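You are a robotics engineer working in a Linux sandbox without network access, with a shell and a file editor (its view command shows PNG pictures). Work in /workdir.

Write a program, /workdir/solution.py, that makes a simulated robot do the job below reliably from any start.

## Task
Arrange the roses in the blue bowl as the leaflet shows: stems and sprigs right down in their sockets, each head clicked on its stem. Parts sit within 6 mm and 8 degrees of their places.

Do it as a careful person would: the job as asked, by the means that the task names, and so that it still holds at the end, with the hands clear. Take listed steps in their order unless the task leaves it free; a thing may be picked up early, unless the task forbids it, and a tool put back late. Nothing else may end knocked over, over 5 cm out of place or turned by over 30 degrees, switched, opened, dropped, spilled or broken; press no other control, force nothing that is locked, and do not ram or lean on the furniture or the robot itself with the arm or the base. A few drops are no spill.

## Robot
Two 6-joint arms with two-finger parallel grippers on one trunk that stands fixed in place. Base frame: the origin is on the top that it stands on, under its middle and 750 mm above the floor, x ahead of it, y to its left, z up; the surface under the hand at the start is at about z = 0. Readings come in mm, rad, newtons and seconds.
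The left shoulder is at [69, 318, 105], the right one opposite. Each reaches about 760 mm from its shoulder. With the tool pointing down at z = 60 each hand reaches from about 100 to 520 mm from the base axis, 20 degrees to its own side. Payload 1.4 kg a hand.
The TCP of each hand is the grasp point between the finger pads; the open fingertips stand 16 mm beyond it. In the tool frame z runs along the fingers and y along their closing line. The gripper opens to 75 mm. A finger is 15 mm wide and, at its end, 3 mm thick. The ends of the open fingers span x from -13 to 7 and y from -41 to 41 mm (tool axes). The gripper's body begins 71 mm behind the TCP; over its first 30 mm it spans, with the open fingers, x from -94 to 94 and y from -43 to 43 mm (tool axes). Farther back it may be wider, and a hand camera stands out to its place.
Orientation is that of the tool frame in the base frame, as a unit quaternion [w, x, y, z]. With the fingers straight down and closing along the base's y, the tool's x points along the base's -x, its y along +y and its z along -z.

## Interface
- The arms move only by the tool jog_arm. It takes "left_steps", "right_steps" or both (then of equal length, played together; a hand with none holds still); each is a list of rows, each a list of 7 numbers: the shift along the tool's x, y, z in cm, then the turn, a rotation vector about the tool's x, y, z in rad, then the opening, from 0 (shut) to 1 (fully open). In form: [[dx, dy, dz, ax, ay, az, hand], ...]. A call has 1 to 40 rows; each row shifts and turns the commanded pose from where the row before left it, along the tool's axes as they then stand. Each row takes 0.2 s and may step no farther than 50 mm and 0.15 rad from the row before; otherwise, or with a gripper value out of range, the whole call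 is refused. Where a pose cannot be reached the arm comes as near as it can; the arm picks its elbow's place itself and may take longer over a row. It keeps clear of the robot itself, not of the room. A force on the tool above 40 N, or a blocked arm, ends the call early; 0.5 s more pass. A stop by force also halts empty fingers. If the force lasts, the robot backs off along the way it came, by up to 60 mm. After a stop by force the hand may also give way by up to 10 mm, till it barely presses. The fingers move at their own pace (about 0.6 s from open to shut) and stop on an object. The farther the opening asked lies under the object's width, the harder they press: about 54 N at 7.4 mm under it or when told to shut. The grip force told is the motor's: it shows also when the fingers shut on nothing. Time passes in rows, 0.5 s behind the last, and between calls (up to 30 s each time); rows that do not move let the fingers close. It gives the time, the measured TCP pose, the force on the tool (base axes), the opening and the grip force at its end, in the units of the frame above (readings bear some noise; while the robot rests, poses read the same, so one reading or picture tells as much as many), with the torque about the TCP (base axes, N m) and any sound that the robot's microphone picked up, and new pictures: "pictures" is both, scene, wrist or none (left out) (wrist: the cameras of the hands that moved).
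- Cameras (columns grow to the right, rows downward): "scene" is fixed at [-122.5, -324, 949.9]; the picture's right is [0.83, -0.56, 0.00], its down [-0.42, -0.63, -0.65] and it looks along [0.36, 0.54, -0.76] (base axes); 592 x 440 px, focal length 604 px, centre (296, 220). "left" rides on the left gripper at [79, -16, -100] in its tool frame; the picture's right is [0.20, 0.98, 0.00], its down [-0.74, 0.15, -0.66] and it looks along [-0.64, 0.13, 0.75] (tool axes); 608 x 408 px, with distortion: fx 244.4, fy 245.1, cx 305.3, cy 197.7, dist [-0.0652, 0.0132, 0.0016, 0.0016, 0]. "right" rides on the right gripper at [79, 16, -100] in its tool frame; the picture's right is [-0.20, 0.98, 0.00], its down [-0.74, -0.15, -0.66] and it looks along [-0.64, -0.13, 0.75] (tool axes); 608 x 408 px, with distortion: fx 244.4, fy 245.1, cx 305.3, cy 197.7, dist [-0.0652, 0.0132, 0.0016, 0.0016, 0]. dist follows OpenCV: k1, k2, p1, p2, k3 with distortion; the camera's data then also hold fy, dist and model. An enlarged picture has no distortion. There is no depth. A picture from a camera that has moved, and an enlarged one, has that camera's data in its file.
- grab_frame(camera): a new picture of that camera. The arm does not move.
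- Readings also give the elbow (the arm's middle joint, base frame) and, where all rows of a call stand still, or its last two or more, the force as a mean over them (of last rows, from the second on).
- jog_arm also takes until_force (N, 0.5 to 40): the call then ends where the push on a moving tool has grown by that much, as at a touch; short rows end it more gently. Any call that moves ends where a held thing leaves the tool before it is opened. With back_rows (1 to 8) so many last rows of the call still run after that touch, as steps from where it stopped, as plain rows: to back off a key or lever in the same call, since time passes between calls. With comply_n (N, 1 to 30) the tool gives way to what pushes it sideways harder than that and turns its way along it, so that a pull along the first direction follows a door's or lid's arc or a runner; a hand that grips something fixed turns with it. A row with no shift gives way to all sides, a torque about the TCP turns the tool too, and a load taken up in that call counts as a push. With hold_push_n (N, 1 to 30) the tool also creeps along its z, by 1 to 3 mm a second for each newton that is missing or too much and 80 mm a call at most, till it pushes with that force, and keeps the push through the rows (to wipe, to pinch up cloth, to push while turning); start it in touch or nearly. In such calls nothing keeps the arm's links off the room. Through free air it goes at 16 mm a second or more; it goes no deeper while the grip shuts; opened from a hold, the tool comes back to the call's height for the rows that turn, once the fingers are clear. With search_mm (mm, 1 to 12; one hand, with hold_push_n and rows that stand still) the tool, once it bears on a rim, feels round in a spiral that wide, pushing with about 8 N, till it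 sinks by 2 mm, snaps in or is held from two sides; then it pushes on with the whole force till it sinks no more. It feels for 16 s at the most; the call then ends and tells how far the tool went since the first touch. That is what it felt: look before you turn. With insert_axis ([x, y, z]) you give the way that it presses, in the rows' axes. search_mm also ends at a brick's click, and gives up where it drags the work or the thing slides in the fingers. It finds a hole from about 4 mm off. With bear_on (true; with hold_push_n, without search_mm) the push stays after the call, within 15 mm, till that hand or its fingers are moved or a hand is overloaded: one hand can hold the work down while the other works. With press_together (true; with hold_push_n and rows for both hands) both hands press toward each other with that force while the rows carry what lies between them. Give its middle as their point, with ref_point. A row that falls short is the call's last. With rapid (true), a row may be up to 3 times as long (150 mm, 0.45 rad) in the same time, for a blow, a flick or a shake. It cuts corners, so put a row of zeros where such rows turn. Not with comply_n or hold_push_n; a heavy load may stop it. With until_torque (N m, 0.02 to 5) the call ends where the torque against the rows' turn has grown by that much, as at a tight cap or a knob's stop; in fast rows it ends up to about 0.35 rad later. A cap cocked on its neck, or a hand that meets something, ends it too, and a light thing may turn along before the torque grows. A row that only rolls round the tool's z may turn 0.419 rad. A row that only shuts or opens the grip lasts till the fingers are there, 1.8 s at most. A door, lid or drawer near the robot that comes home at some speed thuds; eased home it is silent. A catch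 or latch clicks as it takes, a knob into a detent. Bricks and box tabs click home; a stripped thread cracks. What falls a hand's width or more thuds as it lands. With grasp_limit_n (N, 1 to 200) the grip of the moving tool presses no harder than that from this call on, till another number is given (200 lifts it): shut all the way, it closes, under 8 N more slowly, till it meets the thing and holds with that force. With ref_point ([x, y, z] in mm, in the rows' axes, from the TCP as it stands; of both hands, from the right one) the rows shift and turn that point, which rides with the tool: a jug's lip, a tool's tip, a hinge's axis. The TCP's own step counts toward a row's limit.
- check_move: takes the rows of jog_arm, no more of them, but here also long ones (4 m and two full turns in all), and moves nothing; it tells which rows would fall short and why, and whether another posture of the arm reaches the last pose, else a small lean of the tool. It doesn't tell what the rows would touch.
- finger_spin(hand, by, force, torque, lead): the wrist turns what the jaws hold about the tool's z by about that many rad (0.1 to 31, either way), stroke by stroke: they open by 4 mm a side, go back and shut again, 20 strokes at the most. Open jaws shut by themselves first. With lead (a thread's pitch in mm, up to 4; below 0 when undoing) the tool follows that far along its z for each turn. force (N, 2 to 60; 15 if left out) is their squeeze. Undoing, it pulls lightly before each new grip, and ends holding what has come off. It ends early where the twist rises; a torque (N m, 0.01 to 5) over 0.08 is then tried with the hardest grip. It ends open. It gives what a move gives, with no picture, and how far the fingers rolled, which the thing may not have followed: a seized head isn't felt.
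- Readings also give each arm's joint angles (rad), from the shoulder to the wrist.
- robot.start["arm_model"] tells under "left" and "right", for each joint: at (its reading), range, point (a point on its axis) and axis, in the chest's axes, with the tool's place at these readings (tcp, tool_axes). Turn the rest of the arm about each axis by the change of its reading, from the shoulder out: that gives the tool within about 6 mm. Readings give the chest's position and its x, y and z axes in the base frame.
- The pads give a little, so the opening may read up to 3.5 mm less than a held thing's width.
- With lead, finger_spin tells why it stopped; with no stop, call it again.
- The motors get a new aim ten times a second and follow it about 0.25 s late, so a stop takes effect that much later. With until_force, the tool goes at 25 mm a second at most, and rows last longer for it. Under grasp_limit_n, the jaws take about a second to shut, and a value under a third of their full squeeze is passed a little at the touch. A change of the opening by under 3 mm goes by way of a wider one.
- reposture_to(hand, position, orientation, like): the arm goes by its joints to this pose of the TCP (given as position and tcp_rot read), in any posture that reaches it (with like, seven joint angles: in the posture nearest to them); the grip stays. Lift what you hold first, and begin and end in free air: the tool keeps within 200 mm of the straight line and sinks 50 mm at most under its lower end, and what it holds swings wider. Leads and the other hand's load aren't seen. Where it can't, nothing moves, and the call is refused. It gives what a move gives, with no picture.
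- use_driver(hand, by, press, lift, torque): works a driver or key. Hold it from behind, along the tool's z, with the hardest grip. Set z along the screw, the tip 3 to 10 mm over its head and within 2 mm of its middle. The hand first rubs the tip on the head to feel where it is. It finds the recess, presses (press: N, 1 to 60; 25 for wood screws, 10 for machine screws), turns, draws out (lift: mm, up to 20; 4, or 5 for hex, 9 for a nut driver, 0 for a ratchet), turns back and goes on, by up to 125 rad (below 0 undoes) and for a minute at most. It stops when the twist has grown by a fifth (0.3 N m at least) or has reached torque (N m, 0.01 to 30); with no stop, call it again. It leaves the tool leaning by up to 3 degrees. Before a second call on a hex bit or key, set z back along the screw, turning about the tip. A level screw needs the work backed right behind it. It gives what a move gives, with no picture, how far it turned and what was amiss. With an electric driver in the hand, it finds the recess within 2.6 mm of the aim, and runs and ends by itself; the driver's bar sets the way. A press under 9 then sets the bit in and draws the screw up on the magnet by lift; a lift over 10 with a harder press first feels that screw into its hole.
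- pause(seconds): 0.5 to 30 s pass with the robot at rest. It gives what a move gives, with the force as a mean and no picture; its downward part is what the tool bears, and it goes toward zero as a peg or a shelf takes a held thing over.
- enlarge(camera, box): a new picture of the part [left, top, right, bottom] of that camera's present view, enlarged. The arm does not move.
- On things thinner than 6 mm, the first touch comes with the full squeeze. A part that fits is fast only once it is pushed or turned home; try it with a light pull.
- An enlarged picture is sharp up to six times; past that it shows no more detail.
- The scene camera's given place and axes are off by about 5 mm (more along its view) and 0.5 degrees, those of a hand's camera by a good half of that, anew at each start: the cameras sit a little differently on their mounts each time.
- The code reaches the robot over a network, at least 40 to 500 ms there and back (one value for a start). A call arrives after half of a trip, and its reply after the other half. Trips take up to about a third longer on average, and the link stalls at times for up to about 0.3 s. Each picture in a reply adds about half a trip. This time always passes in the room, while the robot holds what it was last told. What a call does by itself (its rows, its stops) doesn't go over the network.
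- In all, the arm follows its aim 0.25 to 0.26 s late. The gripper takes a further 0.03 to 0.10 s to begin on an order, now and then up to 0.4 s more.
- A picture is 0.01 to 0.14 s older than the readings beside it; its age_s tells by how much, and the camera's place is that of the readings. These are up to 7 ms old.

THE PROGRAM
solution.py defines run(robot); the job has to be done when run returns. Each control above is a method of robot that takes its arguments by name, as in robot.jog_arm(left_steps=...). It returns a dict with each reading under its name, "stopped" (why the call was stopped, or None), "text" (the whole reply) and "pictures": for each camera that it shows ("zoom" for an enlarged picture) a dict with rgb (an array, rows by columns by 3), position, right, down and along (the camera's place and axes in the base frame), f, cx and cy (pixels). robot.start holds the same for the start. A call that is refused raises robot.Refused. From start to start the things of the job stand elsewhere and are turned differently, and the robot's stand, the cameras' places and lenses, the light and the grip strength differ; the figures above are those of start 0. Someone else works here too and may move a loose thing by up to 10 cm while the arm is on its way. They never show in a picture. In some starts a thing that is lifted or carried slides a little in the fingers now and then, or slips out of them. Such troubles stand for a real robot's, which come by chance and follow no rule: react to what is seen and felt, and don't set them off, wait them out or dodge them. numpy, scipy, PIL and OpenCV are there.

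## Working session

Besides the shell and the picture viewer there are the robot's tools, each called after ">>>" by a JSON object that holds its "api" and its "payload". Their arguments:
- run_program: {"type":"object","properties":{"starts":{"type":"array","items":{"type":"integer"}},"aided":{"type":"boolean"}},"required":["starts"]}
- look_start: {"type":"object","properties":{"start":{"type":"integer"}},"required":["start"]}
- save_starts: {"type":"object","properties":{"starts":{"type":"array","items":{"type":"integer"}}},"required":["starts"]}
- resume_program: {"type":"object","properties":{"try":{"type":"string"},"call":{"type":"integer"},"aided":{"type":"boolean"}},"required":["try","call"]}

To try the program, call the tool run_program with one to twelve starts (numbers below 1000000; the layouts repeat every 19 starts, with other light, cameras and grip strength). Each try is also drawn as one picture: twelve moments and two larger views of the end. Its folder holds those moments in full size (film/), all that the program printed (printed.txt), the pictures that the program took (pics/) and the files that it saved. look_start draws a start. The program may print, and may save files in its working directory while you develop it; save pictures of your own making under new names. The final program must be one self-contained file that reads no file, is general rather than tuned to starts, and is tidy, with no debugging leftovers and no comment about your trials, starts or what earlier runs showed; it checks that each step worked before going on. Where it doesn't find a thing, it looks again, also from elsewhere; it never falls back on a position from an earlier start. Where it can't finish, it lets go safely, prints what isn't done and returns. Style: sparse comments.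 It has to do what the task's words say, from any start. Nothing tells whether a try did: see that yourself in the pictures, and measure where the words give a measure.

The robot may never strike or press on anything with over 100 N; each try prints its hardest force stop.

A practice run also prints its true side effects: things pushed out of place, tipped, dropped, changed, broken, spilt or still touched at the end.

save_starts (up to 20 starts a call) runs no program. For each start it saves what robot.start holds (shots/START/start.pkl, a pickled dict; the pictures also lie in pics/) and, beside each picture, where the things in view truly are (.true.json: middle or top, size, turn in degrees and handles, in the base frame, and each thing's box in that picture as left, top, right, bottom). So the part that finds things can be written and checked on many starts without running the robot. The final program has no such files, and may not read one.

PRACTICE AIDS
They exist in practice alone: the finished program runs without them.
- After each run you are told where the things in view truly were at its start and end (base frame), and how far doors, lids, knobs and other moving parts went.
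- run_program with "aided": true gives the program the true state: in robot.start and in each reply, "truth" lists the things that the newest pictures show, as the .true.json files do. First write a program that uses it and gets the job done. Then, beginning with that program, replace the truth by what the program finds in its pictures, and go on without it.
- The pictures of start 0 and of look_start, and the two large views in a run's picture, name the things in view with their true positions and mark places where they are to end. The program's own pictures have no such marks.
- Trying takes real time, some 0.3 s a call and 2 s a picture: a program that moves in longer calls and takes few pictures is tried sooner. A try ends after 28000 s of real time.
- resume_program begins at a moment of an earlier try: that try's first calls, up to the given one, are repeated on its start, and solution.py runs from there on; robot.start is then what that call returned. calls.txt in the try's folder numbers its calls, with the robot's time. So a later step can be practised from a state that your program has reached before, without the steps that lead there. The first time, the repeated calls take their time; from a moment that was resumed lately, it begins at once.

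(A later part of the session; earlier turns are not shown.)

```bash
cd /workdir && cat src/f_job.py
```

```text
# ---------------------------------------------------------------- the job

Plan = namedtuple('Plan', 'score arm part pose width opening way')
STEPS = ((STEM, (0, 1, 2)), (STEM, (3, 4, 5)), (SPRIG, (6, 7, 8)), (RED, (0, 1, 2)), (WHITE, (3, 4, 5)))
SLOTS = [(kind, index) for kind, indices in STEPS for index in indices]
# where a survey looks, from the bowl (x, y toward the arm's side, z), and from where (turn, elevation)
SURVEY = (((0, 0, 85), 0, 50), ((0, 0, 85), 35, 40), ((0, 0, 85), -35, 40), ((140, 70, 30), 0, 75), ((140, -70, 30), 0, 65), ((-130, 0, 30), 0, 65))
INSPECTION = (((0, 0, 130), 25, 30), ((0, 0, 130), -25, 45))
UPRIGHT_TILTS = (12, 20, 28, 36, 44, 52, 60)
LYING_TILTS = (-105, -90, -75, -60, -44, 28, 36, 44, 52, 60, 70, 80, 90, 105)
FINGERTIPS = np.array([[-13, 0, 16], [7, 0, 16]])
RISE, HOVER = 60, 22


def withdrawal(kind, seat, poses):
    """The shift that takes the opened fingers off a seated part: along it or, if they lie across it, straight back."""
    back = -poses[..., :3, 2]
    return np.where((back @ seat.axis)[..., None] > .42, kind.retreat * seat.axis, 42 * back)


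class Job:
    def __init__(self, robot):
        self.robot = robot
        self.arms = left, right = Arm(robot, 'left'), Arm(robot, 'right')
        left.mate, right.mate = right, left
        self.scene = picture_pose(robot.start['pictures']['scene'])
        self.loose, self.placed, self.holders, self.misses, self.gains = [], {}, np.zeros((0, 7)), [], {}
        self.bowl = self.box = self.board = None
        self.floor, self.attempts, self.flops = 165, Counter(), []
        self.random = np.random.default_rng(0)

    # -------- what stands where

    @property
    def middle(self):
        return apply(self.bowl, BOWL_MIDDLE)

    @property
    def carrier(self):
        return next((arm for arm in self.arms if arm.held), None)

    def seat(self, slot):
        """The line from where a part's foot enters its seat."""
        kind, index = slot
        return self.placed[STEM, index].line.slid(STEM.length) if kind in HEADS else SOCKETS[index].line.moved(self.bowl)

    def seated(self, slot):
        return Part(slot[0], self.seat(slot).slid(-slot[0].depth))

    def bowl_body(self):
        ring = apply(self.bowl, heading(np.arange(13) * np.pi / 6) * 48 + 66 * UP)
        return np.array([capsule(a, b, 15) for a, b in zip(ring, ring[1:])] + [capsule(self.middle - 60 * UP, self.middle - 58 * UP, 54)])

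    def part_capsules(self, without=()):
        return [p.capsules() for p in self.loose + list(self.placed.values()) if p not in without]

    def parts_in(self, slot):
        return [part for (_, index), part in self.placed.items() if index == slot[1]]

    def obstacles(self, without=()):
        return [self.bowl_body(), moved_capsules(self.bowl, TUBES), self.holders, *self.part_capsules(without)]

    def room(self, arm, without=(), mate=True, floor=None):
        """The room of an arm, with the other arm where it is or, without mate, parked."""
        capsules = self.obstacles(without)
        if mate and arm.mate.held:
            capsules.append(arm.mate.carried.capsules())
        room = Room(capsules, self.box, self.floor if floor is None else floor)
        room.add_arm(arm.mate, None if mate else self.parked(arm.mate))
        return room

    # -------- moving

    def travel(self, arm, goal, insist=True):
        """Goes to the goal by a free way; if need be, the other arm is sent off first."""
        for _ in range(3):
            way = self.room(arm).route(arm, goal, self.random)
            if way is not None and arm.follow(way):
                return True
            if insist and not arm.mate.held:
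                self.park(arm.mate)
            elif way is None:
                break
        if insist:
            raise Trouble('no free way for the %s arm' % arm.name)
        return False

    def parked(self, arm):
        away = np.sign(arm.pivots[0, 1])
        return np.r_[away * (1.2 if away * self.middle[1] > 0 else .2), PARKED]

    def park(self, arm):
        return norm(arm.q - self.parked(arm)) < .15 or self.travel(arm, self.parked(arm), False)

    def make_way(self, arm, joints):
        """Sends the other arm off if it stands near these joint angles."""
        if Room([arm.mate.body()], self.box, -1000).clearance(arm, np.array(joints), 75, arm.held).min() < 30:
            self.park(arm.mate)

    # -------- looking

    def look(self, arm, point=None, radius=None, without=(), tag=''):
        """An enlarged picture round a point, or a whole one, from an arm's camera or else the scene camera."""
        name, pose = (arm.name, arm.camera) if arm else ('scene', self.scene)
        lens = self.robot.start['pictures'][name]
        size = vec(*lens['rgb'].shape[1::-1])
        at, half = size / 2, size / 2
        if point is not None:
            c = apply(inverse(pose), point)
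            K = np.array([[lens['f'], 0, lens['cx']], [0, lens.get('fy', lens['f']), lens['cy']], [0, 0, 1]], float)
            half = size * np.clip(lens['f'] * radius / max(c[2], 1) / size[1], 1 / 12, 1 / 2)
            at = cv2.projectPoints(c[None], np.zeros(3), np.zeros(3), K, np.array(lens.get('dist', np.zeros(5)), float))[0].ravel()
            at = np.clip(at, half, size - half)
        picture = self.robot.enlarge(camera=name, box=np.r_[at - half, at + half].tolist())['pictures']['zoom']
        view = View(picture, pose, self.gains.get(arm, 1.))
        view.arm = arm
        held = [a.carried.capsules() for a in self.arms if a.held and a.held not in without]
        bodies = np.concatenate([MAST] + [a.body() for a in self.arms])
        view.bodies = np.concatenate([bodies[capsule_gaps(view.eye, bodies) > 8], *held])
        self.screen([view], without)
        SAVE(self, view, tag)  #dev
        return view

    def screen(self, views, without=()):
        for view in views:
            view.screens = np.concatenate([view.bodies, *self.part_capsules(without)])

    def fix(self, view, rough=0):
        """Registers a view on the bowl and calibrates its camera by that."""
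        before = view.pose
        if rough:
            swing_to_bowl(view, self.bowl, rough)
        covariance = register(view, self.bowl, *(((4, 3, 2, 1.5, 1), (20, 8)) if rough else ((3, 2, 1),)))
        moved = norm(apply(view.pose @ inverse(before), self.middle) - self.middle)
        LOG('fix', view.arm and view.arm.name, rough, covariance is not None, moved) if covariance is None or moved > 3 else 0  #dev
        if covariance is None or (view.arm and len(view.arm.fixes) > 4 and moved > 14):
            view.pose = before
            return False
        if view.arm:
            view.arm.learn(view.pose, self.middle, covariance)
        if view.arm not in self.gains:
            self.gains[view.arm] = white_balance(view, self.bowl)
        return True

    def face(self, arm, target, turn, elevation, distance=290):
        """Brings the arm's camera to look at the target, turned by that much from the arm's own side."""
        own = rot(UP * turn * DEG) @ unit((arm.pivots[0] - target) * [1, 1, 0])
        wanted = target + distance * (own * np.cos(elevation * DEG) + UP * np.sin(elevation * DEG))
        _, q = viewpoint(arm, target, self.room(arm), lambda eyes: -norm(eyes - wanted, axis=1) / 120, True)
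        return q is not None and self.travel(arm, q, False)

    def spot_bowl(self, arm):
        """Searches one camera's picture for the bowl. The first find sets the frame that all is measured in."""
        for spot in blue_spots(self.look(arm)):
            view = self.look(arm, spot, 100, tag='bowl')
            start, bowl = view.pose, place_bowl(view, spot)
            view.screens = view.screens[view.screens[:, 6] > 25]
            if register(view, bowl, (4, 3, 2, 1.5, 1), (5, 2)) is not None:
                turn = rotvec((start @ inverse(view.pose) @ bowl)[:3, :3])[2]
                if self.bowl is not None:
                    old = rotvec(self.bowl[:3, :3])[2]
                    seen = frame(rot(UP * turn), bowl[:3, 3])
                    new = frame(rot(UP * (old + (turn - old + 60 * DEG) % (120 * DEG) - 60 * DEG)), bowl[:3, 3])
                    self.bowl = new
                    for slot in filter(self.placed.get, SLOTS):
                        self.placed[slot] = self.seated(slot)
                else:
                    self.bowl = seen = frame(rot(UP * turn), bowl[:3, 3])
                    self.board, self.box = self.middle, self.middle[:2] + [[-400, -230], [200, 210]]
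                if arm is None:
                    self.scene = seen @ inverse(bowl) @ view.pose
                    self.gains[None] = white_balance(view, bowl)
                LOG('bowl', bowl[:3, 3], turn / DEG)  #dev
                return True
        return False

    def find_bowl(self):
        if self.bowl is not None:
            for arm in self.arms:
                self.park(arm)
            view = self.look(None, self.middle, 100, tag='bowl')
            if register(view, self.bowl) is not None and norm(apply(view.pose @ inverse(self.scene), self.middle) - self.middle) < 2.5:
                return
        if self.spot_bowl(None):
            return
        for arm in self.arms:
            if self.bowl is None:
                arm.follow([np.r_[-.3 * np.sign(arm.pivots[0, 1]), FOLDED]])
            if (self.bowl is None or self.face(arm, self.middle, 0, 45, 350)) and self.spot_bowl(arm):
                return
        raise Trouble('the bowl is not to be seen')

    def survey(self, outlooks=SURVEY):
        """Looks over the table from many sides, calibrating the arms on the way, and takes stock of the parts."""
        self.find_bowl()
        self.loose, self.floor, shots = [], 165, []
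        for arm in self.arms:
            arm.opening = 75
        for arm in self.arms:
            for offset, turn, elevation in outlooks:
                target = self.bowl[:3, 3] + offset * vec(1, np.sign(arm.pivots[0, 1]), 1)
                if self.face(arm, target, turn + self.random.uniform(-15, 15), elevation):
                    if arm.shows(arm.pose, self.middle):
                        radius, rough = ((110, 45), (80, 18), (80, 9))[min(len(arm.fixes), 2)]
                        self.fix(self.look(arm, self.middle, radius, tag='cal'), rough)
                    shots.append((self.look(arm, tag='wide'), arm.q))
            self.park(arm)
        if min(len(arm.fixes) for arm in self.arms) < 2:
            raise Trouble('a hand camera does not find the bowl')
        for view, q in shots:
            view.pose = view.arm.true_pose(q) @ view.arm.true_mount()
        views = [view for view, _ in shots]
        views += [self.look(None, self.bowl[:3, 3] + spot, r, tag='wide') for spot, r in ((vec(70, 0, 30), 200), (-110 * EX, 280))]
        self.audit(views)
        if len(self.placed) < len(SLOTS):
            self.take_stock(views)

    def stands(self, slot, views):
        """Whether the views show a part in the slot; None if they do not tell."""
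        part = self.placed.get(slot) or self.seated(slot)
        self.screen(views, self.parts_in(slot))
        if part.kind in HEADS:
            views = [view for view in views if view.sees(part.spot + 15 * sphere(12)).mean() > .4]
            score = match_head(views, part, 2.5, 0)[0] if views else None
            LOG('stands', slot[0].name, slot[1], len(views), score) if slot in self.placed or score and score > .1 else 0  #dev
            return score and bool(score > .27)
        views = [view for view in views if view.sees(part.line.at(np.linspace(36, 84, 9))).mean() > .7
                 and abs(unit(view.eye - part.spot) @ part.line.axis) < .8]
        shown = sum(bool(trace_rod(view, part.line, part.kind.radius, (36, 84), 5, swing=.1)) for view in views)
        LOG('stands', slot[0].name, slot[1], shown, len(views)) if slot in self.placed or shown > 1 else 0  #dev
        enough = max(1, .25 * len(views)) if slot in self.placed else max(2, .6 * len(views))
        return shown >= enough or (False if len(views) > 1 else None)

    def audit(self, views):
        """Corrects the list of the filled slots. A stem that bears its head needs no look."""
        for slot in reversed(SLOTS):
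            kind, index = slot
            if (STEM, index) in self.placed if kind in HEADS else len(self.parts_in(slot)) < 2:
                filled = self.stands(slot, views)
                if filled and slot not in self.placed:
                    self.placed[slot] = self.seated(slot)
                elif filled is False:
                    self.placed.pop(slot, None)
        self.screen(views)

    def take_stock(self, views):
        known = np.concatenate([moved_capsules(self.bowl, TUBES), *self.part_capsules()])
        survey = Survey(views, self.bowl_body(), known, self.board)
        spare = min(len(self.misses), 2)

        def missing(*kinds):
            count = sum(slot[0] in kinds and slot not in self.placed for slot in SLOTS)
            return count and count + spare

        self.holders = survey.holders()
        self.loose = survey.rods(missing(STEM, SPRIG)) + [part for kind in HEADS for part in survey.heads(kind, missing(kind))]
        spots = np.array([p.line.at(s)[:2] for p in self.loose for s in (0, p.kind.length)] + [self.board[:2] + 150, self.board[:2] - 100])
        self.box = np.array([spots.min(0) - 120, np.minimum(spots.max(0) + [40, 60], [self.board[0] + 225, np.inf])])
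        self.floor = BOARD_Z
        STOCK(self)  #dev

    # -------- planning

    def places(self, arm, slot, held):
        """Tool poses that hold the part right down on its seat, and how good they are."""
        kind, seat = slot[0], self.seat(slot)
        poses = holding(held, seat.slid(-kind.depth))
        hold = -held.foot @ held.axis
        if hold < kind.depth + 10:
            return poses, np.zeros(len(poses))
        room, opening = self.room(arm, self.parts_in(slot), mate=False), kind.girth(hold) + 10
        score = room.rate(arm, poses, [0 * UP, 20 * seat.axis, withdrawal(kind, seat, poses)], opening)
        good = score > 0
        if good.any():
            near = frame(p=seat.axis * (kind.depth + 8)) @ poses[good]
            score[good] = np.minimum(score[good], room.rate(arm, near, [0 * UP, (HOVER - 8) * seat.axis], opening))
            sight = self.openness((near @ arm.true_mount())[:, :3, 3], slot) * arm.shows(near, seat.at(-4))
            score[good] *= .35 + .65 * sight
        return poses, score

    def openness(self, eyes, slot, extra=np.zeros((0, 7))):
        kind, index = slot
        points = self.seat(slot).at(vec(-22, -12, -2, 9, 13) if kind in HEADS else vec(3, 10, 20, 32, 45))
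        parts = [p.capsules() for key, p in self.placed.items() if key[1] != index]
        tubes = moved_capsules(self.bowl, np.delete(TUBES, index, 0))
        greens = np.concatenate([tubes[-3:], *parts, *[p.capsules() for p in self.loose]])
        return openness(eyes, points, widened(np.concatenate([tubes, extra, *parts]), 6), widened(greens[greens[:, 6] < 20], 5))
< truncated lines 290-415 >
... 16, 32, 55), self.free_places(kind, room)):
            poses = frame(p=drop * UP) @ holding(arm.held.line, part.line)
            scores = room.rate(arm, poses, np.outer([0, RISE], UP), opening)
            if scores.max() > 0 and (not slots or any(plan.score > .003 for plan in self.prospects([part], slots).values())):
                pose = poses[scores.argmax()]
                LOG('put down', part.line, drop, scores.max())  #dev
                self.make_way(arm, arm.joints_for(pose[None]))
                self.travel(arm, arm.joints_for(screw(RISE * UP) @ pose))
                arm.approach(pose, True)
                arm.grip(opening)
                arm.held = None
                self.loose.append(part)
                return arm.back_out()
        raise Trouble('there is no place to lay the %s down' % kind.name)

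    # -------- placing

    def watch(self, arm, slot, pose, sides):
        """Joint angles from which the other hand's camera sees the seat from a new side, and how good that is."""
        kind, seat = slot[0], self.seat(slot)
        room = Room(self.obstacles(), self.box)
        for shift in (0 * UP, (kind.depth + HOVER) * seat.axis, withdrawal(kind, seat, pose)):
            room.add_arm(arm, arm.joints_for(screw(shift) @ pose), arm.width + 10)
        hand = widened(arm.body(arm.joints_for(screw(seat.axis * (kind.depth + 8)) @ pose)), -4)

        def quality(eyes):
            sight = unit(eyes - seat.foot)
            apart = norm(np.cross(unit(np.cross(seat.axis, sight))[:, None], np.array(sides)), axis=2).min(1)
            level = 1 - np.clip(abs(sight @ seat.axis - (0 if kind in HEADS else .25)) - .2, 0, 1) * 2
            return 4 * self.openness(eyes, slot, hand) * np.minimum(apart / .85, 1) * np.maximum(level, 0)

        return viewpoint(arm.mate, seat.foot, room, quality)

    def stage(self, arm, slot):
        """Brings the held part over its seat, with the other hand watching."""
        kind, seat = slot[0], self.seat(slot)
        poses, scores = self.places(arm, slot, arm.held.line)
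        scores = scores * self.random.uniform(.8, 1, len(scores))
        best, least = (-np.inf, None, poses[scores.argmax()]), scores.max() * .4
        while scores.max() > least and best[0] < 3.2:
            k = scores.argmax()
            own = unit(np.cross(seat.axis, (poses[k] @ arm.true_mount())[:3, 3] - seat.foot))
            best = max(best, (*self.watch(arm, slot, poses[k], [own]), poses[k]), key=lambda option: option[0])
            scores[(k + np.arange(-1, 2)) % len(scores)] = 0
        worth, watcher, pose = best
        LOG('stage', slot[1], arm.name, least / .4, worth)  #dev
        if worth > .8 and self.room(arm.mate).clearance(arm.mate, watcher[None], 75)[0] > 15:
            self.travel(arm.mate, watcher, False)
        self.travel(arm, arm.joints_for(screw(seat.axis * (kind.depth + HOVER)) @ pose))
        arm.way_out = arm.aim
        if worth > .8 and norm(arm.mate.q - watcher) > .08:
            self.travel(arm.mate, watcher, False)

    def sight(self, looker, arm, slot, reach):
        """Marks for the held part and, if it is a head, for its stem, from one camera."""
        stem, seat, part = self.placed.get((STEM, slot[1])), self.seat(slot), arm.carried
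        if looker and not looker.shows(looker.pose, seat.at(-4)):
            return [], []
        if stem:
            view = self.look(looker, seat.at(5), 48, [arm.held, stem], tag='aim')
            top = sight_stem(view, stem.line)
            return (sight_foot(view, part, reach), top) if top else ([], [])
        view = self.look(looker, (seat.at(45) + self.middle) / 2, 68, [arm.held], tag='aim')
        screens, view.screens = view.screens, np.concatenate([view.screens, widened(part.capsules(), 2)])
        if not (self.fix(view) or self.fix(view, 10)):
            return [], []
        view.screens = screens
        return sight_foot(view, arm.carried, reach), []

    def measure(self, arm, slot, reach, tolerance):
        """Finds the held part over its seat, from as many sides as it takes. Gives its error in the vaguest direction."""
        kind, seat = slot[0], self.seat(slot)
        marks, tops, known = [], [], np.eye(3) / 9 + 1e3 * np.outer(seat.axis, seat.axis)
        sides = [unit(np.cross(seat.axis, arm.mate.camera[:3, 3] - seat.foot))]
        for turn, looker in enumerate((arm, arm.mate, None, arm.mate, arm.mate)):
            if turn > 2:
                worth, q = self.watch(arm, slot, screw(-seat.axis * (kind.depth + 8)) @ arm.pose, sides)
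                if worth < .8 or norm(q - looker.q) < .08 or not self.travel(looker, q, False):
                    break
                sides.append(unit(np.cross(seat.axis, looker.camera[:3, 3] - seat.foot)))
            found, top = self.sight(looker, arm, slot, reach)
            LOG('  sight', turn, [(round(m[0]), round(float(m[2]), 2)) for m in found], [(round(m[0]), round(float(m[2]), 2)) for m in top])  #dev
            if found:
                (a, side, _, _), b = found[0], found[1][0]
                error = np.hypot(.15 * np.hypot(a, b) / (b - a), .15 if looker else .35)
                marks += [(*mark[:3], mark[3] * (1 if looker else 2)) for mark in found]
                tops += [(*mark[:3], mark[3] * (1 if looker else 2)) for mark in top]
                known += np.outer(side, side) / error ** 2
                values, directions = np.linalg.eigh(known)
                vague, sides = directions[:, 0] / np.sqrt(values[0]), [directions[:, 1]]
                if norm(vague) < tolerance:
                    break
        if not marks:
            raise Trouble('the %s does not show over its seat' % kind.name)
        if tops:
            stem = self.placed[STEM, slot[1]]
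            stem.line = bend_line(stem.line, tops, 10, 3, .04, 2)
        hold = -arm.held.line.foot @ arm.held.line.axis
        arm.held.line = bend_line(arm.carried.line, marks, hold, 3, arm.held.doubt, 3).moved(inverse(arm.pose))
        arm.held.doubt = .02 if norm(vague) < 1 else arm.held.doubt
        return vague

    def hover(self, arm, seat):
        """Sets the held part's foot just over a seat."""
        line = arm.carried.line
        arm.settle(screw(seat.at(7) - line.foot, turn_onto(line.axis, seat.axis), line.foot) @ arm.pose)
        arm.way_out = arm.joints_for(screw(seat.axis * (HOVER - 7)) @ arm.pose)

    def align(self, arm, slot, reach, tolerance):
        """Measures and corrects till the held part lies over its seat. Gives the error that may be left."""
        for attempt in range(5):
            vague = self.measure(arm, slot, 5 if attempt else reach, tolerance if attempt else 1.2)
            line, seat = arm.carried.line, self.seat(slot)
            miss, slant, height = seat.gap(line.foot), angle(line.axis, seat.axis), (line.foot - seat.foot) @ seat.axis
            LOG('align', across(line.foot - seat.foot, seat.axis), 'slant %.1f height %.1f' % (slant / DEG, height), arm.held.spot, arm.held.line.axis, norm(vague))  #dev
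            if attempt and miss < 3.5 and slant < 4 * DEG and height < 12:
                return vague
            self.hover(arm, seat)
        raise Trouble('the %s does not come to lie over its seat' % slot[0].name)

    def push(self, arm, seat, depth, force=0., shake=0.):
        """Sends the held part's foot to that depth, pressing along the seat with that force. Gives the depth reached."""
        pose = screw(0, turn_onto(arm.carried.line.axis, seat.axis)) @ arm.pose
        pose = screw(seat.at(-depth) - arm.held.line.moved(pose).foot) @ pose
        goal = arm.bearing(arm.straight(pose, 50)[-1], seat.at(-depth), -force * seat.axis)
        arm.play(arm.between(arm.aim, goal, .06) + (arm.wiggle(goal, shake) if shake else []))
        reached = (seat.foot - arm.carried.line.foot) @ seat.axis
        LOG('push', depth, force, shake, 'reached %.1f' % reached, across(arm.carried.line.foot - seat.foot, seat.axis), arm.force, arm.width, arm.heard)  #dev
        return reached

    def insert(self, arm, seat):
        """Pushes the held part home. Tells whether it went home, and whether it went in at all."""
        kind = arm.held.kind
        if seat.gap(arm.carried.line.foot) > 1 or angle(arm.carried.line.axis, seat.axis) > 2 * DEG or arm.heard:
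            self.hover(arm, seat)
        entry = 8 if kind in HEADS else 12
        reached = self.push(arm, seat, entry)
        if reached < entry - 3.5:
            reached = self.push(arm, seat, entry, shake=.7)
        if reached < entry - 4.5:
            return False, False
        if kind not in HEADS:
            reached = self.push(arm, seat, kind.depth)
        for force, shake in ((3, 0), (5, .5), (8, .7)):
            if reached < kind.depth + 5 and seat.gap(arm.carried.line.foot) < 6:
                reached = self.push(arm, seat, min(reached + 1, kind.depth), force, shake)
                if 'snap' in arm.heard if kind in HEADS else reached > kind.depth - 3:
                    return True, True
        return False, reached < kind.depth + 5

    def release(self, arm, slot):
        arm.play(arm.straight(arm.pose, 5))
        arm.grip(arm.width + 11)
        arm.held = None
        self.placed[slot] = self.seated(slot)
        pose = arm.true_pose(arm.aim)
        arm.way_out = arm.joints_for(screw(withdrawal(slot[0], self.seat(slot), pose)) @ pose)
        arm.back_out()

    def check(self, arm, slot):
        """Looks whether the part has stayed in its seat, and how it leans there."""
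        part = self.placed[slot]
        where = part.line.at(part.kind.length * .6), 66, self.parts_in(slot)
        views = [self.look(looker, *where, tag='done') for looker in (arm, arm.mate)]
        if not (self.stands(slot, views) or self.stands(slot, views + [self.look(None, *where, tag='done')])):
            raise Trouble('the %s does not show in its seat' % part.kind.name)
        if part.kind not in HEADS:
            marks = [sight_stem(v, part.line) if part.kind is STEM else trace_rod(v, part.line, part.kind.radius, (40, 80), 5, swing=.1) for v in views]
            line = bend_line(part.line, sum(marks, []), 10, 1.5, .04, 1)
            LOG('lean', [len(m) for m in marks], line.at(122) - part.line.at(122))  #dev
            part.line = line
        LOG('seated', slot[0].name, slot[1])  #dev

    def place(self, arm, slot, reach):
        """Tries the measured spot, then spots round it or, if the part goes in but sticks, other slants."""
        self.stage(arm, slot)
        arm.held.doubt = max(arm.held.doubt, .06)
        for tolerance in (.55, .35):
            vague = self.align(arm, slot, reach, tolerance)
            seat, arm.heard = self.seat(slot), ''
            step, aside = unit(vague) * np.clip(norm(vague) * 2.5, 1.5, 2.4), np.cross(seat.axis, unit(vague))
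            offsets = [0 * step, step, -step, 1.5 * aside, -1.5 * aside, 2 * step, -2 * step]
            slants = [k * arm.pose[:3, 1] * (5 if slot[0] in HEADS else 2) * DEG for k in (0, 1, -1)]
            while offsets and slants:
                home, entered = self.insert(arm, Line(seat.foot + offsets[0], rot(slants[0]) @ seat.axis))
                if home:
                    self.release(arm, slot)
                    return self.check(arm, slot)
                (slants if entered else offsets).pop(0)
            self.hover(arm, seat)
        raise Trouble('the %s does not go home' % slot[0].name)

    # -------- the whole

    def open_slots(self, kind, indices):
        """The slots of a step that can be filled next, the farthest first."""
        slots = [(kind, i) for i in indices if (kind, i) not in self.placed and (kind not in HEADS or (STEM, i) in self.placed)]
        return sorted(slots, key=lambda slot: -min(norm(self.seat(slot).foot - a.pivots[0]) for a in self.arms))

    def advance(self, kind, slots, setbacks):
        """Brings one more part to its place, or lays the held one down for a better grasp."""
        if self.carrier and (self.carrier.held.kind is not kind or setbacks % 4 == 3):
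            self.put_down(self.carrier, slots * (self.carrier.held.kind is kind))
        wanted = None if self.carrier else self.fetch(kind, slots)
        arm = self.carrier
        scores = [self.places(arm, slot, arm.held.line)[1].max() * self.promise(arm, slot) * (9 if slot == wanted else 1) for slot in slots]
        slot = slots[np.argmax(scores)] if max(scores) > 0 else wanted
        self.attempts[arm, slot] += 1
        if max(scores) > 0:
            self.place(arm, slot, 9 + 4 * (setbacks % 4))
        else:
            self.put_down(arm, slots)

    def recover(self):
        """Frees the hands and finds out how things stand."""
        for arm in self.arms:
            arm.play([arm.aim])
            if arm.held and arm.width < arm.held.kind.radius:
                arm.held = None
            if not arm.held and arm.opening == 0:
                arm.grip(arm.width + 20)
            arm.back_out()
        if self.carrier:
            self.find_bowl()
        else:
            self.survey()

    def work(self):
        """Does the steps in their order. A step is given up after too many setbacks in a row."""
        self.find_bowl()
        for arm in self.arms:
            arm.follow([arm.aim - vec(0, .4, 0, 0, 0, 0)])
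        setbacks, sure, inspected, step = dict.fromkeys(STEPS, 0), False, False, STEPS[0]
        for _ in range(70):
            try:
                if not sure:
                    self.recover()
                sure = True
                steps = [s for s in STEPS if setbacks[s] < 8 and self.open_slots(*s)]
                if steps:
                    step, inspected, done = steps[0], False, len(self.placed)
                    self.advance(step[0], self.open_slots(*step), setbacks[step])
                    setbacks[step] = 0 if len(self.placed) > done else setbacks[step] + 1
                elif inspected or self.carrier:
                    return
                else:
                    self.survey(INSPECTION)
                    inspected = True
            except (Trouble, self.robot.Refused) as trouble:
                print(trouble)
                LOG('TROUBLE', trouble)  #dev
                setbacks[step] += 1
                sure = False

    def leave(self):
        for arm in sorted(self.arms, key=lambda arm: bool(arm.held)):
            arm.back_out()
            if arm.held:
                self.put_down(arm)
            self.park(arm)


def run(robot):
    job = Job(robot)
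    for stage in (job.work, job.leave):
        try:
            stage()
        except (Trouble, robot.Refused) as trouble:
            print(trouble)
        if job.bowl is None:
            break
    for kind, index in SLOTS:
        if (kind, index) not in job.placed:
            print('Not done: a %s for a %s socket' % (kind.name, SOCKETS[index].colour))
```

```bash
cd /workdir && sed -n 286,420p src/f_job.py
```

```text
        parts = [p.capsules() for key, p in self.placed.items() if key[1] != index]
        tubes = moved_capsules(self.bowl, np.delete(TUBES, index, 0))
        greens = np.concatenate([tubes[-3:], *parts, *[p.capsules() for p in self.loose]])
        return openness(eyes, points, widened(np.concatenate([tubes, extra, *parts]), 6), widened(greens[greens[:, 6] < 20], 5))

    def grasps(self, part):
        """The best grasp of a part for each arm, place along it and tilt of the fingers, with scores up to 1."""
        kind, way = part.kind, part.line.axis if part.upright else UP
        trust = .2 ** sum(norm(miss - part.spot) < 20 for miss in self.misses)
        holds = [(kind.grip, tilt) for tilt in (UPRIGHT_TILTS if part.upright else LYING_TILTS)]
        if not part.upright and kind not in HEADS:
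            holds += product((76, 66, 57, 49, 42, 28, 14), (-110, -100, -90, -75, 75, 90, 100, 110))
        for arm in self.arms:
            room = self.room(arm, [part], False, BOARD_Z if part.upright else min(BOARD_Z, part.bottom - 8))
            flops = np.array([plan.pose for plan in self.flops if plan.arm is arm]).reshape(-1, 4, 4)
            for s, tilt in holds:
                poses, width = hand_poses(part.line, s, tilt * DEG), kind.girth(s)
                opening = min(width + (24 if part.upright or width > 10 else 14), 75)
                if not part.upright:
                    poses = poses[(abs(poses[:, 2, 1]) < (.6 if kind in HEADS else .14)) & (poses[:, 2, 2] < (-.92 if width < 10 else -.6))]
                    poses[:, 2, 3] += np.maximum(part.bottom - apply(poses, FINGERTIPS)[..., 2].min(1), 0)
                if len(poses):
                    scores = np.minimum(room.rate(arm, poses, np.outer([0, RISE / 2, RISE], way), opening) / 10, 1 + 0 * s)
                    unlike = norm((poses[:, None] - flops) * [1, 1, 1, .02], axis=(2, 3))
                    scores *= np.prod(1 - .95 * np.exp(-(unlike / .6) ** 2), axis=1)
                    awkward = abs(tilt - (44 if kind in HEADS else 34)) if s == kind.grip else 70 + abs(abs(tilt) - 90) + (76 - s) / 2
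                    liking = np.exp(-awkward / 45 - norm(arm.pivots[0] - self.middle) / 800)
                    if scores.max() > 0:
                        yield Plan(scores.max() * liking * trust, arm, part, poses[scores.argmax()], width, opening, way)

    def promise(self, arm, slot):
        """Less than 1 where the arm has tried before, or where the other arm stands too near to watch."""
        distance = norm((self.seat(slot).foot - arm.mate.pivots[0])[:2])
        return np.clip((distance - 170) / 80, .15, 1) * .5 ** self.attempts[arm, slot]

    def prospects(self, parts, slots):
        """For each part and slot, the best grasp; one that does not suit the slot scores next to nothing."""
        best, fits = {}, {}
        for part in parts:
            for plan in self.grasps(part):
                held = part.line.moved(inverse(plan.pose))
                for slot in slots:
                    key = plan.arm, slot, *np.rint(held.foot)
                    if key not in fits:
                        fits[key] = max(self.places(plan.arm, slot, held)[1].max() / 20 * self.promise(plan.arm, slot), 1e-7)
                    if (part, slot) not in best or plan.score * fits[key] > best[part, slot].score:
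                        best[part, slot] = plan._replace(score=plan.score * fits[key])
        return best

    def choose(self, kind, slots):
        """The next grasp and its slot, chosen so that the other slots can still be filled when the bowl is fuller."""
        parts, placed = [part for part in self.loose if part.kind is kind], self.placed
        now = self.prospects(parts, slots)
        if not now:
            raise Trouble('no %s is %s' % (kind.name, 'within reach' if parts else 'to be seen'))
        self.placed = {**placed, **{slot: self.seated(slot) for slot in slots}}
        later = {pair: plan.score for pair, plan in self.prospects(parts * (len(slots) > 1), slots).items()}
        self.placed = placed

        def worth(pair):
            others, rest = [p for p in parts if p is not pair[0]], [s for s in slots if s != pair[1]]
            orders = permutations(others, min(len(others), len(rest)))
            outlook = max(np.prod([later.get(p, 0) + .002 for p in zip(order, rest)]) for order in orders)
            return now[pair].score * outlook * .85 ** slots.index(pair[1])

        pair = max(now, key=worth)
        return now[pair], pair[1]

    # -------- picking

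    def fetch(self, kind, slots):
        """Takes a part of this kind, and gives the slot that it is meant for."""
        for _ in range(3):
            plan, slot = self.choose(kind, slots)
            LOG('plan', kind.name, plan.part.line.foot, plan.score, plan.arm.name, angle(plan.pose[:3, 2], -plan.part.line.axis) / DEG, slot[1])  #dev
            self.flops.append(plan)
            self.make_way(plan.arm, plan.arm.joints_for(np.array([plan.pose, screw(RISE * plan.way) @ plan.pose])))
            if self.grasp(plan):
                self.flops.pop()
                self.loose.remove(plan.part)
                plan.arm.back_out()
                return slot
        raise Trouble('the ends of the %s cannot be told apart' % kind.name)

    def grasp(self, plan):
        """Takes the part after a close look. Gives False if that shows a stem to lie the other way round."""
        arm, part, kind = plan.arm, plan.part, plan.part.kind
        arm.opening = plan.opening
        self.travel(arm, arm.joints_for(screw(RISE * plan.way) @ plan.pose))
        if part.upright and not arm.shows(arm.pose, part.line.at(kind.length * .45)):
            arm.shift(-RISE / 2 * plan.way)
        view = self.look(arm, part.line.at(kind.length * .55), 45 if kind in HEADS else 65 if part.upright else 85, [part], tag='pre')
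        line = sight_loose(view, part)
        if line is None:
            self.misses.append(part.spot)
            raise Trouble('the %s is not where it was' % kind.name)
        if kind is STEM and not part.upright and peg_first(view, line):
            part.line = Line(line.at(kind.length), -line.axis)
            return False
        pivot = part.line.at((plan.pose[:3, 3] - part.line.foot) @ part.line.axis)
        pose = screw(across(line.foot - pivot, line.axis) if kind not in HEADS and not part.upright else line.foot - part.line.foot,
                     turn_onto(part.line.axis, line.axis), pivot) @ plan.pose
        part.line = line
        arm.approach(pose, not part.upright and kind not in HEADS)
        arm.grip(0)
        LOG('grip', arm.width)  #dev
        if not plan.width * .55 < arm.width < plan.width + 5:
            self.misses.append(part.spot)
            raise Trouble('the fingers missed the %s' % kind.name)
        arm.held = Part(kind, line.moved(inverse(arm.pose)), .06 if line.axis[2] > .99 else .15)
        arm.way_out = arm.joints_for(screw(RISE * plan.way) @ arm.pose)
        return True

    def free_places(self, kind, room):
        """Ways in which a part could rest on the board, clear of all else."""
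        parts = []
        for turn in self.random.uniform(0, 2 * np.pi, 2000):
            rise = 1 if kind in HEADS and self.random.random() < .5 else RESTING[kind]
            axis = heading(turn) * np.sqrt(1 - rise ** 2) + rise * UP
            part = Part(kind, Line(np.r_[self.board[:2] + self.random.uniform(*BOARD), 0] - axis * kind.length / 2, axis))
            part.line = part.line.moved(screw((BOARD_Z - part.bottom) * UP))
            centres, radii = beads(part.capsules())
            if on_board(centres - self.board, 30 + radii[:, None]).all() and (capsule_gaps(centres, room.capsules).min(1) - radii).min() > 12:
                parts.append(part)
        return parts[:150]

    def put_down(self, arm, slots=()):
        """Lays the held part on a free spot of the board, from where it can be taken to one of the slots."""
        kind, room, opening = arm.held.kind, self.room(arm, mate=False, floor=BOARD_Z - 6), min(arm.width + 16, 75)
        for drop, part in product((0, 16, 32, 55), self.free_places(kind, room)):
            poses = frame(p=drop * UP) @ holding(arm.held.line, part.line)
            scores = room.rate(arm, poses, np.outer([0, RISE], UP), opening)
            if scores.max() > 0 and (not slots or any(plan.score > .003 for plan in self.prospects([part], slots).values())):
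                pose = poses[scores.argmax()]
                LOG('put down', part.line, drop, scores.max())  #dev
```

```bash
cd /workdir && cat src/a_base.py src/b_arm.py
```

```text
"""Arranges the roses in the blue bowl. One hand sets each part while the other hand's camera watches from the side.

Lengths are in mm. A part is a line: its foot and the unit axis from its foot to its top.
"""
from collections import Counter, namedtuple
from functools import cached_property
from itertools import permutations, product

import cv2
import numpy as np
from scipy.ndimage import gaussian_filter1d, map_coordinates, maximum_filter
from scipy.optimize import least_squares
from scipy.spatial.transform import Rotation

cv2.setNumThreads(1)
norm = np.linalg.norm
DEG = np.pi / 180
EX, EY, UP = np.eye(3)


class Trouble(Exception):
    pass


# ---------------------------------------------------------------- geometry

def vec(*x):
    return np.array(x, float)


def unit(v):
    return v / (norm(v, axis=-1, keepdims=True) + 1e-12)


def dot(a, b):
    return np.sum(a * b, axis=-1)


def across(v, axis):
    return v - dot(v, axis)[..., None] * axis


def angle(a, b):
    return np.arccos(np.clip(dot(unit(a), unit(b)), -1, 1))


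def normals(axis):
    u = unit(np.cross(axis, UP if abs(axis[2]) < .9 else EX))
    return u, np.cross(axis, u)


def rot(w):
    w = np.asarray(w, float)
    return Rotation.from_rotvec(w.reshape(-1, 3)).as_matrix().reshape(w.shape + (3,))


def rotvec(R):
    return Rotation.from_matrix(R.reshape(-1, 3, 3)).as_rotvec().reshape(R.shape[:-1])


def turn_onto(a, b):
    return unit(np.cross(a, b)) * angle(a, b)


def frame(R=np.eye(3), p=np.zeros(3)):
    T = np.zeros(np.broadcast_shapes(np.shape(R)[:-2], np.shape(p)[:-1]) + (4, 4))
    T[..., :3, :3], T[..., :3, 3], T[..., 3, 3] = R, p, 1
    return T


def inverse(T):
    R = np.swapaxes(T[..., :3, :3], -1, -2)
    return frame(R, -(R @ T[..., :3, 3:])[..., 0])


def apply(T, p):
    return p @ np.swapaxes(T[..., :3, :3], -1, -2) + (T[:3, 3] if T.ndim == 2 else T[:, None, :3, 3])


def screw(shift, turn=np.zeros(3), pivot=np.zeros(3)):
    R = rot(turn)
    return frame(R, pivot - R @ pivot + shift)


def heading(a):
    return np.stack([np.cos(a), np.sin(a), 0 * a], -1)


class Line(namedtuple('Line', 'foot axis')):
    def at(self, s):
        return self.foot + np.multiply.outer(s, self.axis)

    def moved(self, T):
        return Line(apply(T, self.foot), T[:3, :3] @ self.axis)

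    def slid(self, s):
        return Line(self.at(s), self.axis)

    def gap(self, p):
        return norm(across(p - self.foot, self.axis), axis=-1)


def capsule(a, b, radius):
    return np.r_[a, b, radius]


def moved_capsules(T, capsules):
    return np.c_[apply(T, capsules[:, :3]), apply(T, capsules[:, 3:6]), capsules[:, 6]]


def beads(capsules):
    """Spheres that fill the capsules: centres and radii."""
    rows = np.concatenate([np.linspace(np.r_[c[:3], c[6]], c[3:], int(np.ceil(norm(c[3:6] - c[:3]) / (5 + c[6]))) + 1) for c in capsules])
    return rows[:, :3], rows[:, 3]


def capsule_gaps(points, capsules):
    """Distances from points (..., 3) to the skins of capsules (n, 7), as (..., n)."""
    points, capsules = np.float32(points), np.float32(capsules)
    a, u = capsules[:, :3], capsules[:, 3:6] - capsules[:, :3]
    uu = dot(u, u) + 1e-6
    along = points @ u.T - dot(a, u)
    t = np.clip(along / uu, 0, 1)
    square = dot(points, points)[..., None] - 2 * points @ a.T + dot(a, a) - 2 * t * along + t * t * uu
    return np.sqrt(np.maximum(square, 0)) - capsules[:, 6]


def hits(starts, sights, capsules):
    """How far along each line of sight each capsule is met, as (lines, capsules); inf where it is missed."""
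    length = norm(capsules[:, 3:6] - capsules[:, :3], axis=1)
    u = unit(capsules[:, 3:6] - capsules[:, :3])
    w, sight = starts[..., None, :] - capsules[:, :3], sights[:, None]
    k = dot(sight, u)
    t = np.clip((dot(w, u) - k * dot(w, sight)) / np.maximum(1 - k * k, 1e-6), 0, length)
    near = t[..., None] * u - w
    s = dot(near, sight)
    return np.where((norm(near - s[..., None] * sight, axis=2) < capsules[:, 6]) & (s > 0), s, np.inf)


def screened(points, eye, capsules):
    """Which of the capsules stand between the eye and each point, as (points, capsules)."""
    return hits(points, unit(eye - points), capsules) < norm(eye - points, axis=1)[:, None]


def widened(capsules, by):
    return capsules + np.r_[np.zeros(6), by]


def sphere(count):
    """Directions spread evenly, from straight up to straight down."""
    z = np.linspace(1, -1, count)
    return heading(np.arange(count) * 2.39996) * np.sqrt(1 - z * z)[:, None] + np.outer(z, UP)


# ---------------------------------------------------------------- arms

class Arm:
    """One arm. Joint angles count from the square posture; 'true' poses come from a calibration by its camera."""

    JOINTS = [0, 1, 3, 4, 5, 6]
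    SQUARE = vec(0, 0, 90, 0, 90, 0) * DEG
    AXES = np.array([UP, EY, EY, EY, -UP, EX])
    # joint zeros, sag of the three pitch joints, shift and turn of the base, shift and turn of the camera
    SPREAD = np.r_[vec(1, 1.2, 1.5, 3, 2.5, 3.5, .6, .6, .3) * DEG, 8, 8, 4, vec(.4, .4, .8) * DEG, 2, 2, 2, [.35 * DEG] * 3]
    STIFFNESS = vec(80, 80, 80, 10, 10, 10) * 1e3  # N mm / rad
    WIGGLE = .012 * vec(1, 1, -1, 1, 1, 1)
    # a finger in slices, in the tool frame: z, least x, greatest x, half its thickness
    FINGER = ((13, -10, 4, 3), (7, -14, 3, 4), (-1, -21, 2, 5), (-11, -29, 1, 6.5), (-23, -38, -2, 9), (-38, -52, -5, 12), (-57, -85, -7, 14))

    def __init__(self, robot, name):
        self.robot, self.name = robot, name
        model = robot.start['arm_model'][name]
        at, limits, points, axes = (np.array(model[k], float)[self.JOINTS] for k in ('at', 'range', 'point', 'axis'))
        chest = np.array(robot.start['chest position'])
        T, self.pivots, self.sign = np.eye(4), np.zeros((6, 3)), np.ones(6)
        for i in range(6):
            self.pivots[i] = apply(T, points[i] + chest)
            self.sign[i] = np.sign(T[:3, :3] @ axes[i] @ self.AXES[i])
            T = T @ screw(0, unit(axes[i]) * (self.SQUARE[i] - at[i]), points[i] + chest)
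        self.tool = frame(np.array([-UP, EY, EX]).T, apply(T, model['tcp'] + chest))
        self.pivots[:, 1] = self.tool[1, 3] = self.pivots[0, 1]
        self.pivots[4:, 2] = self.pivots[3, 2]
        self.limits = np.sort((limits - self.SQUARE[:, None]) * self.sign[:, None], axis=1)
        self.limits[2, 0], self.limits[4] = -1.05, (-1.48, 1.48)  # short of a straight elbow and a locked wrist
        self.params, self.fixes = np.zeros(len(self.SPREAD)), []
        self.read(robot.start)
        self.mount = inverse(self.fk(self.q)) @ picture_pose(robot.start['pictures'][name])
        self.aim, self.opening, self.heard = self.q, 75., ''
        self.held = self.mate = self.way_out = None

    def read(self, reply):
        q = (np.array(reply[self.name + '_joint angles'])[self.JOINTS] - self.SQUARE) * self.sign
        spots = self.fk(q + np.r_[np.zeros((1, 6)), 1e-5 * np.eye(6)])[:, :3, 3]
        self.q = q + np.linalg.pinv((spots[1:] - spots[0]).T / 1e-5) @ (reply[self.name + '_position'] - spots[0])
        self.width = reply[self.name + '_gripper_width']
        self.force = np.array(reply[self.name + '_wrist_force'])

    def links(self, q):
        T, out = np.eye(4), []
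        for i, (axis, pivot) in enumerate(zip(self.AXES, self.pivots)):
            K = np.cross(np.eye(3), axis)
            a = q[..., i, None, None]
            R = np.eye(3) + np.sin(a) * K + (1 - np.cos(a)) * (K @ K)
            T = T @ frame(R, pivot - R @ pivot)
            out.append(T)
        return out

    def fk(self, q):
        return self.links(q)[-1] @ self.tool

    def ik(self, T):
        """Joint angles for tool poses; NaN where the arm is too short."""
        base, shoulder, elbow, wrist, cross = self.pivots[:5]
        D = T @ inverse(self.tool)
        w = D[..., :3, :3] @ cross + D[..., :3, 3] - base
        yaw = np.arctan2(w[..., 1], w[..., 0])
        R = rot(-np.multiply.outer(yaw, UP)) @ D[..., :3, :3]
        pitch = np.arctan2(-R[..., 2, 0], R[..., 0, 0])
        pitch = np.where(pitch < -2, pitch + 2 * np.pi, pitch)
        x = np.hypot(w[..., 0], w[..., 1]) + base[0] - shoulder[0] - (cross - wrist)[0] * np.cos(pitch)
        z = w[..., 2] + base[2] - shoulder[2] + (cross - wrist)[0] * np.sin(pitch)
        upper, fore = norm(elbow - shoulder), norm(wrist - elbow)
        with np.errstate(invalid='ignore'):
            bend = np.arccos((x * x + z * z - upper ** 2 - fore ** 2) / (2 * upper * fore))
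        lift = np.arctan2(x, z) - np.arctan2(fore * np.sin(bend), upper + fore * np.cos(bend))
        bend = bend - np.arctan2((wrist - elbow)[0], (wrist - elbow)[2])
        side = -np.arcsin(np.clip(R[..., 1, 0], -1, 1))
        return np.stack([yaw, lift, bend, pitch - lift - bend, side, np.arctan2(-R[..., 1, 2], R[..., 1, 1])], -1)

    def margin(self, q):
        """How far the joints are from their limits and the wrist from the base's axis, in rad."""
        room = np.minimum(q - self.limits[:, 0], self.limits[:, 1] - q).min(-1)
        slant, spans = np.cumsum(q[..., 1:4], -1), np.diff(self.pivots[1:5], axis=0)
        ahead = np.cos(slant) @ spans[:, 0] + np.sin(slant) @ spans[:, 2]
        return np.nan_to_num(np.minimum(room, (ahead + 5) / 250), nan=-1)

    def bent(self, q, p):
        slant = np.cumsum(q[..., 1:4], -1)
        lever = np.stack([np.sin(slant[..., 0]), np.cos(slant[..., 1] - .24), np.cos(slant[..., 2])], -1)
        extra = np.zeros(np.broadcast_shapes(q.shape, p[..., :6].shape))
        extra[..., 1:4] = p[..., 6:9] * lever
        return q + p[..., :6] + extra

    def stand(self, p):
        R = rot(p[..., 12:15])
        return frame(R, self.pivots[0] - R @ self.pivots[0] + p[..., 9:12])

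    def true_pose(self, q, p=None):
        p = self.params if p is None else p
        return self.stand(p) @ self.fk(self.bent(q, p))

    def true_mount(self, p=None):
        p = self.params if p is None else p
        return self.mount @ frame(rot(p[..., 18:21]), p[..., 15:18])

    def joints_for(self, T):
        goal = self.ik(inverse(self.stand(self.params)) @ T)
        q = goal - self.params[:6]
        for _ in range(2):
            q = q + goal - self.bent(q, self.params)
        return q

    @property
    def pose(self):
        return self.true_pose(self.q)

    @property
    def camera(self):
        return self.pose @ self.true_mount()

    @property
    def carried(self):
        return self.held.moved(self.pose)

    def shows(self, poses, point):
        """Whether a point lies well inside the camera's picture at these tool poses."""
        c = (inverse(poses @ self.true_mount()) @ np.r_[point, 1])[..., :3]
        return (abs(c[..., 0]) < c[..., 2]) & (abs(c[..., 1]) < .73 * c[..., 2])

    def learn(self, camera, pivot, covariance):
        """Adds a measured camera pose (covariance of shift and turn about pivot) and fits the calibration anew."""
        self.fixes.append((self.q, camera, pivot, covariance + np.diag(vec(*[.35] * 3, *[.12 * DEG] * 3) ** 2)))
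        del self.fixes[10:-30]
        self.calibrate()

    def calibrate(self):
        q, cameras, pivots, covariances = (np.array(x) for x in zip(*self.fixes))
        weights = np.linalg.inv(np.linalg.cholesky(covariances))
        n = len(self.SPREAD)
        for _ in range(3):
            p = self.params + np.r_[np.zeros((1, n)), 1e-3 * np.diag(self.SPREAD)]
            E = self.true_pose(q, p[:, None]) @ self.true_mount(p[:, None]) @ inverse(cameras)
            shift = (E[..., :3, :3] @ pivots[..., None])[..., 0] + E[..., :3, 3] - pivots
            r = (weights @ np.concatenate([shift, rotvec(E[..., :3, :3])], -1)[..., None])[..., 0]
            r = r / np.sqrt(1 + dot(r[0], r[0]) / 40)[:, None] ** (len(q) > 3)
            r = np.c_[r.reshape(n + 1, -1), p / self.SPREAD]
            self.params = self.params - np.linalg.lstsq((r[1:] - r[0]).T / 1e-3, r[0], rcond=None)[0] * self.SPREAD

    def shape(self, opening):
        """Capsules round the links in the square posture: [(link, capsules)], the fingers first."""
        base, shoulder, elbow, wrist = self.pivots[:4]
        lens = self.mount[:3, 3] + vec(3, 0, -10)
        fingers = [capsule(vec(a, y, z), vec(b, y, z), r) for z, a, b, r in self.FINGER for y in vec(1, -1) * (opening / 2 + r)]
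        hand = [capsule(vec(-80, y, -78), vec(-14, y, -78), 20) for y in (-22, 22)]
        hand += [capsule(vec(-44, 0, -105), vec(-44, 0, -170), 31), capsule(vec(-10, 0, -122), lens, 8), capsule(lens, lens, 19)]
        joint = [capsule(vec(-85, 0, -166), vec(-112, 0, -166), 35), capsule(vec(-44, 0, -205), vec(-44, 0, -240), 37)]
        stand = [capsule(base + vec(x, -85, -22), base + vec(x, 85, -22), 25) for x in (-18, 18)] + [capsule(base, base + 44 * UP, 58)]
        fingers, hand, joint = (moved_capsules(self.tool, np.array(c)) for c in (fingers, hand, joint))
        return [(5, fingers), (5, hand), (3, joint), (2, capsule(elbow + 30 * UP, wrist, 40)[None]),
                (1, capsule(shoulder, elbow, 42)[None]), (6, np.array(stand))]

    def frames(self, q, true=True):
        p = self.params * true
        stand = self.stand(p)
        return [stand @ T for T in self.links(self.bent(q, p))] + [stand]

    def body(self, q=None, opening=None, true=True):
        frames = self.frames(self.q if q is None else q, true)
        return np.concatenate([moved_capsules(frames[i], c) for i, c in self.shape(self.width if opening is None else opening)])

    def rows(self, path):
        T = self.fk(np.array([self.aim, *path]))
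        D = inverse(T[:-1]) @ T[1:]
        return {self.name + '_steps': np.c_[D[:, :3, 3] / 10, rotvec(D[:, :3, :3]), np.full(len(D), self.opening / 75)].tolist()}

    def play(self, path, **options):
        """Commands joint angles, one set a row."""
        for k in range(0, len(path), 40):
            chunk = path[k:k + 40]
            reply = self.robot.jog_arm(**self.rows(chunk), **options)
            self.read(reply)
            self.mate.read(reply)
            self.heard += ' ' + str(reply.get('heard', ''))
            self.aim = chunk[-1]
            if reply['stopped'] or 'out of reach' in reply['text']:
                self.aim = self.q
                raise Trouble('the %s arm was stopped: %s' % (self.name, reply['stopped'] or 'out of reach'))

    def can_play(self, path):
        text = self.robot.check_move(**self.rows(path[:40]))['text']
        LOG('check', self.name, text[:300], self.aim, path[-1]) if 'every row is in reach' not in text else 0  #dev
        return 'fall short' not in text

    def between(self, a, b, pace=1.):
        T = self.fk(a + np.linspace(0, 1, 9)[:, None] * (b - a))
        D = inverse(T[:-1]) @ T[1:]
        size = max(norm(D[:, :3, 3], axis=1).max() / 45, norm(rotvec(D[:, :3, :3]), axis=1).max() / .135)
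        n = int(8 * size / pace) + 1
        return list(a + np.arange(1, n + 1)[:, None] / n * (b - a))

    def straight(self, T, step):
        """Joint angles along a straight line from the commanded pose to T."""
        start = self.true_pose(self.aim)
        shift, turn = T[:3, 3] - start[:3, 3], rotvec(T[:3, :3] @ start[:3, :3].T)
        n = int(max(norm(shift) / step, norm(turn) / .08)) + 1
        u = np.arange(1, n + 1)[:, None] / n
        path = self.joints_for(frame(rot(turn * u) @ start[:3, :3], start[:3, 3] + shift * u))
        if self.margin(path).min() < 0:
            raise Trouble('the %s arm cannot reach along the way' % self.name)
        return list(path)

    def bearing(self, q, point, force):
        """The command under which the soft arm, held up at q, presses with this force at this point."""
        T = self.true_pose(q + np.r_[np.zeros((1, 6)), 1e-5 * np.eye(6)])
        spots = apply(T @ inverse(T[0]), point[None])[:, 0]
        return q + (spots[1:] - spots[0]) / 1e-5 @ force / self.STIFFNESS

    def wiggle(self, q, size=1., rows=6):
        """Rows that shake the joints out of their friction, so that they come to rest on q."""
        return [q + size * self.WIGGLE * (-1) ** k * (1 - k / rows) for k in range(rows)] + [q]

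    def follow(self, way):
        """Goes through way points in joint angles, as far as the robot finds them in reach."""
        path = [q for a, b in zip([self.aim] + way, way) for q in self.between(a, b, .6 if self.held else .8) + [b]]
        for k in range(0, len(path), 40):
            if not self.can_play(path[k:]):
                return False
            self.play(path[k:k + 40])
        return True

    def back_out(self):
        """Leaves a tight place by the straight way that it came."""
        goal, self.way_out = self.way_out, None
        if goal is not None:
            self.play(self.straight(self.true_pose(goal), 10))

    def shift(self, by, step=10):
        self.play(self.straight(screw(by) @ self.true_pose(self.aim), step))

    def settle(self, T, tolerance=.9):
        """Goes straight to a pose and comes to rest on it."""
        for _ in range(2):
            self.play(self.straight(T, 12)[:-1] + self.wiggle(self.joints_for(T)))
            self.aim, miss = self.q, norm(self.pose[:3, 3] - T[:3, 3])
            if miss < tolerance:
                break
        LOG('settle', self.name, _, self.pose[:3, 3] - T[:3, 3]) if miss > 1.5 else 0  #dev
        if miss > 6:
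            raise Trouble('something is in the way of the %s hand' % self.name)

    def approach(self, T, touch):
        """Goes straight to a pose in a tight place; with touch, down till the fingertips or the load bear lightly."""
        if not self.can_play(self.straight(T, 12)):
            raise Trouble('the %s arm cannot get there' % self.name)
        self.way_out = self.aim
        self.settle(screw(12 * touch * UP) @ T, 1.5)
        if touch:
            self.shift(-15 * UP, 4)

    def grip(self, opening, **options):
        self.opening = float(np.clip(opening, 0, 75))
        self.play([self.aim], **options)
```

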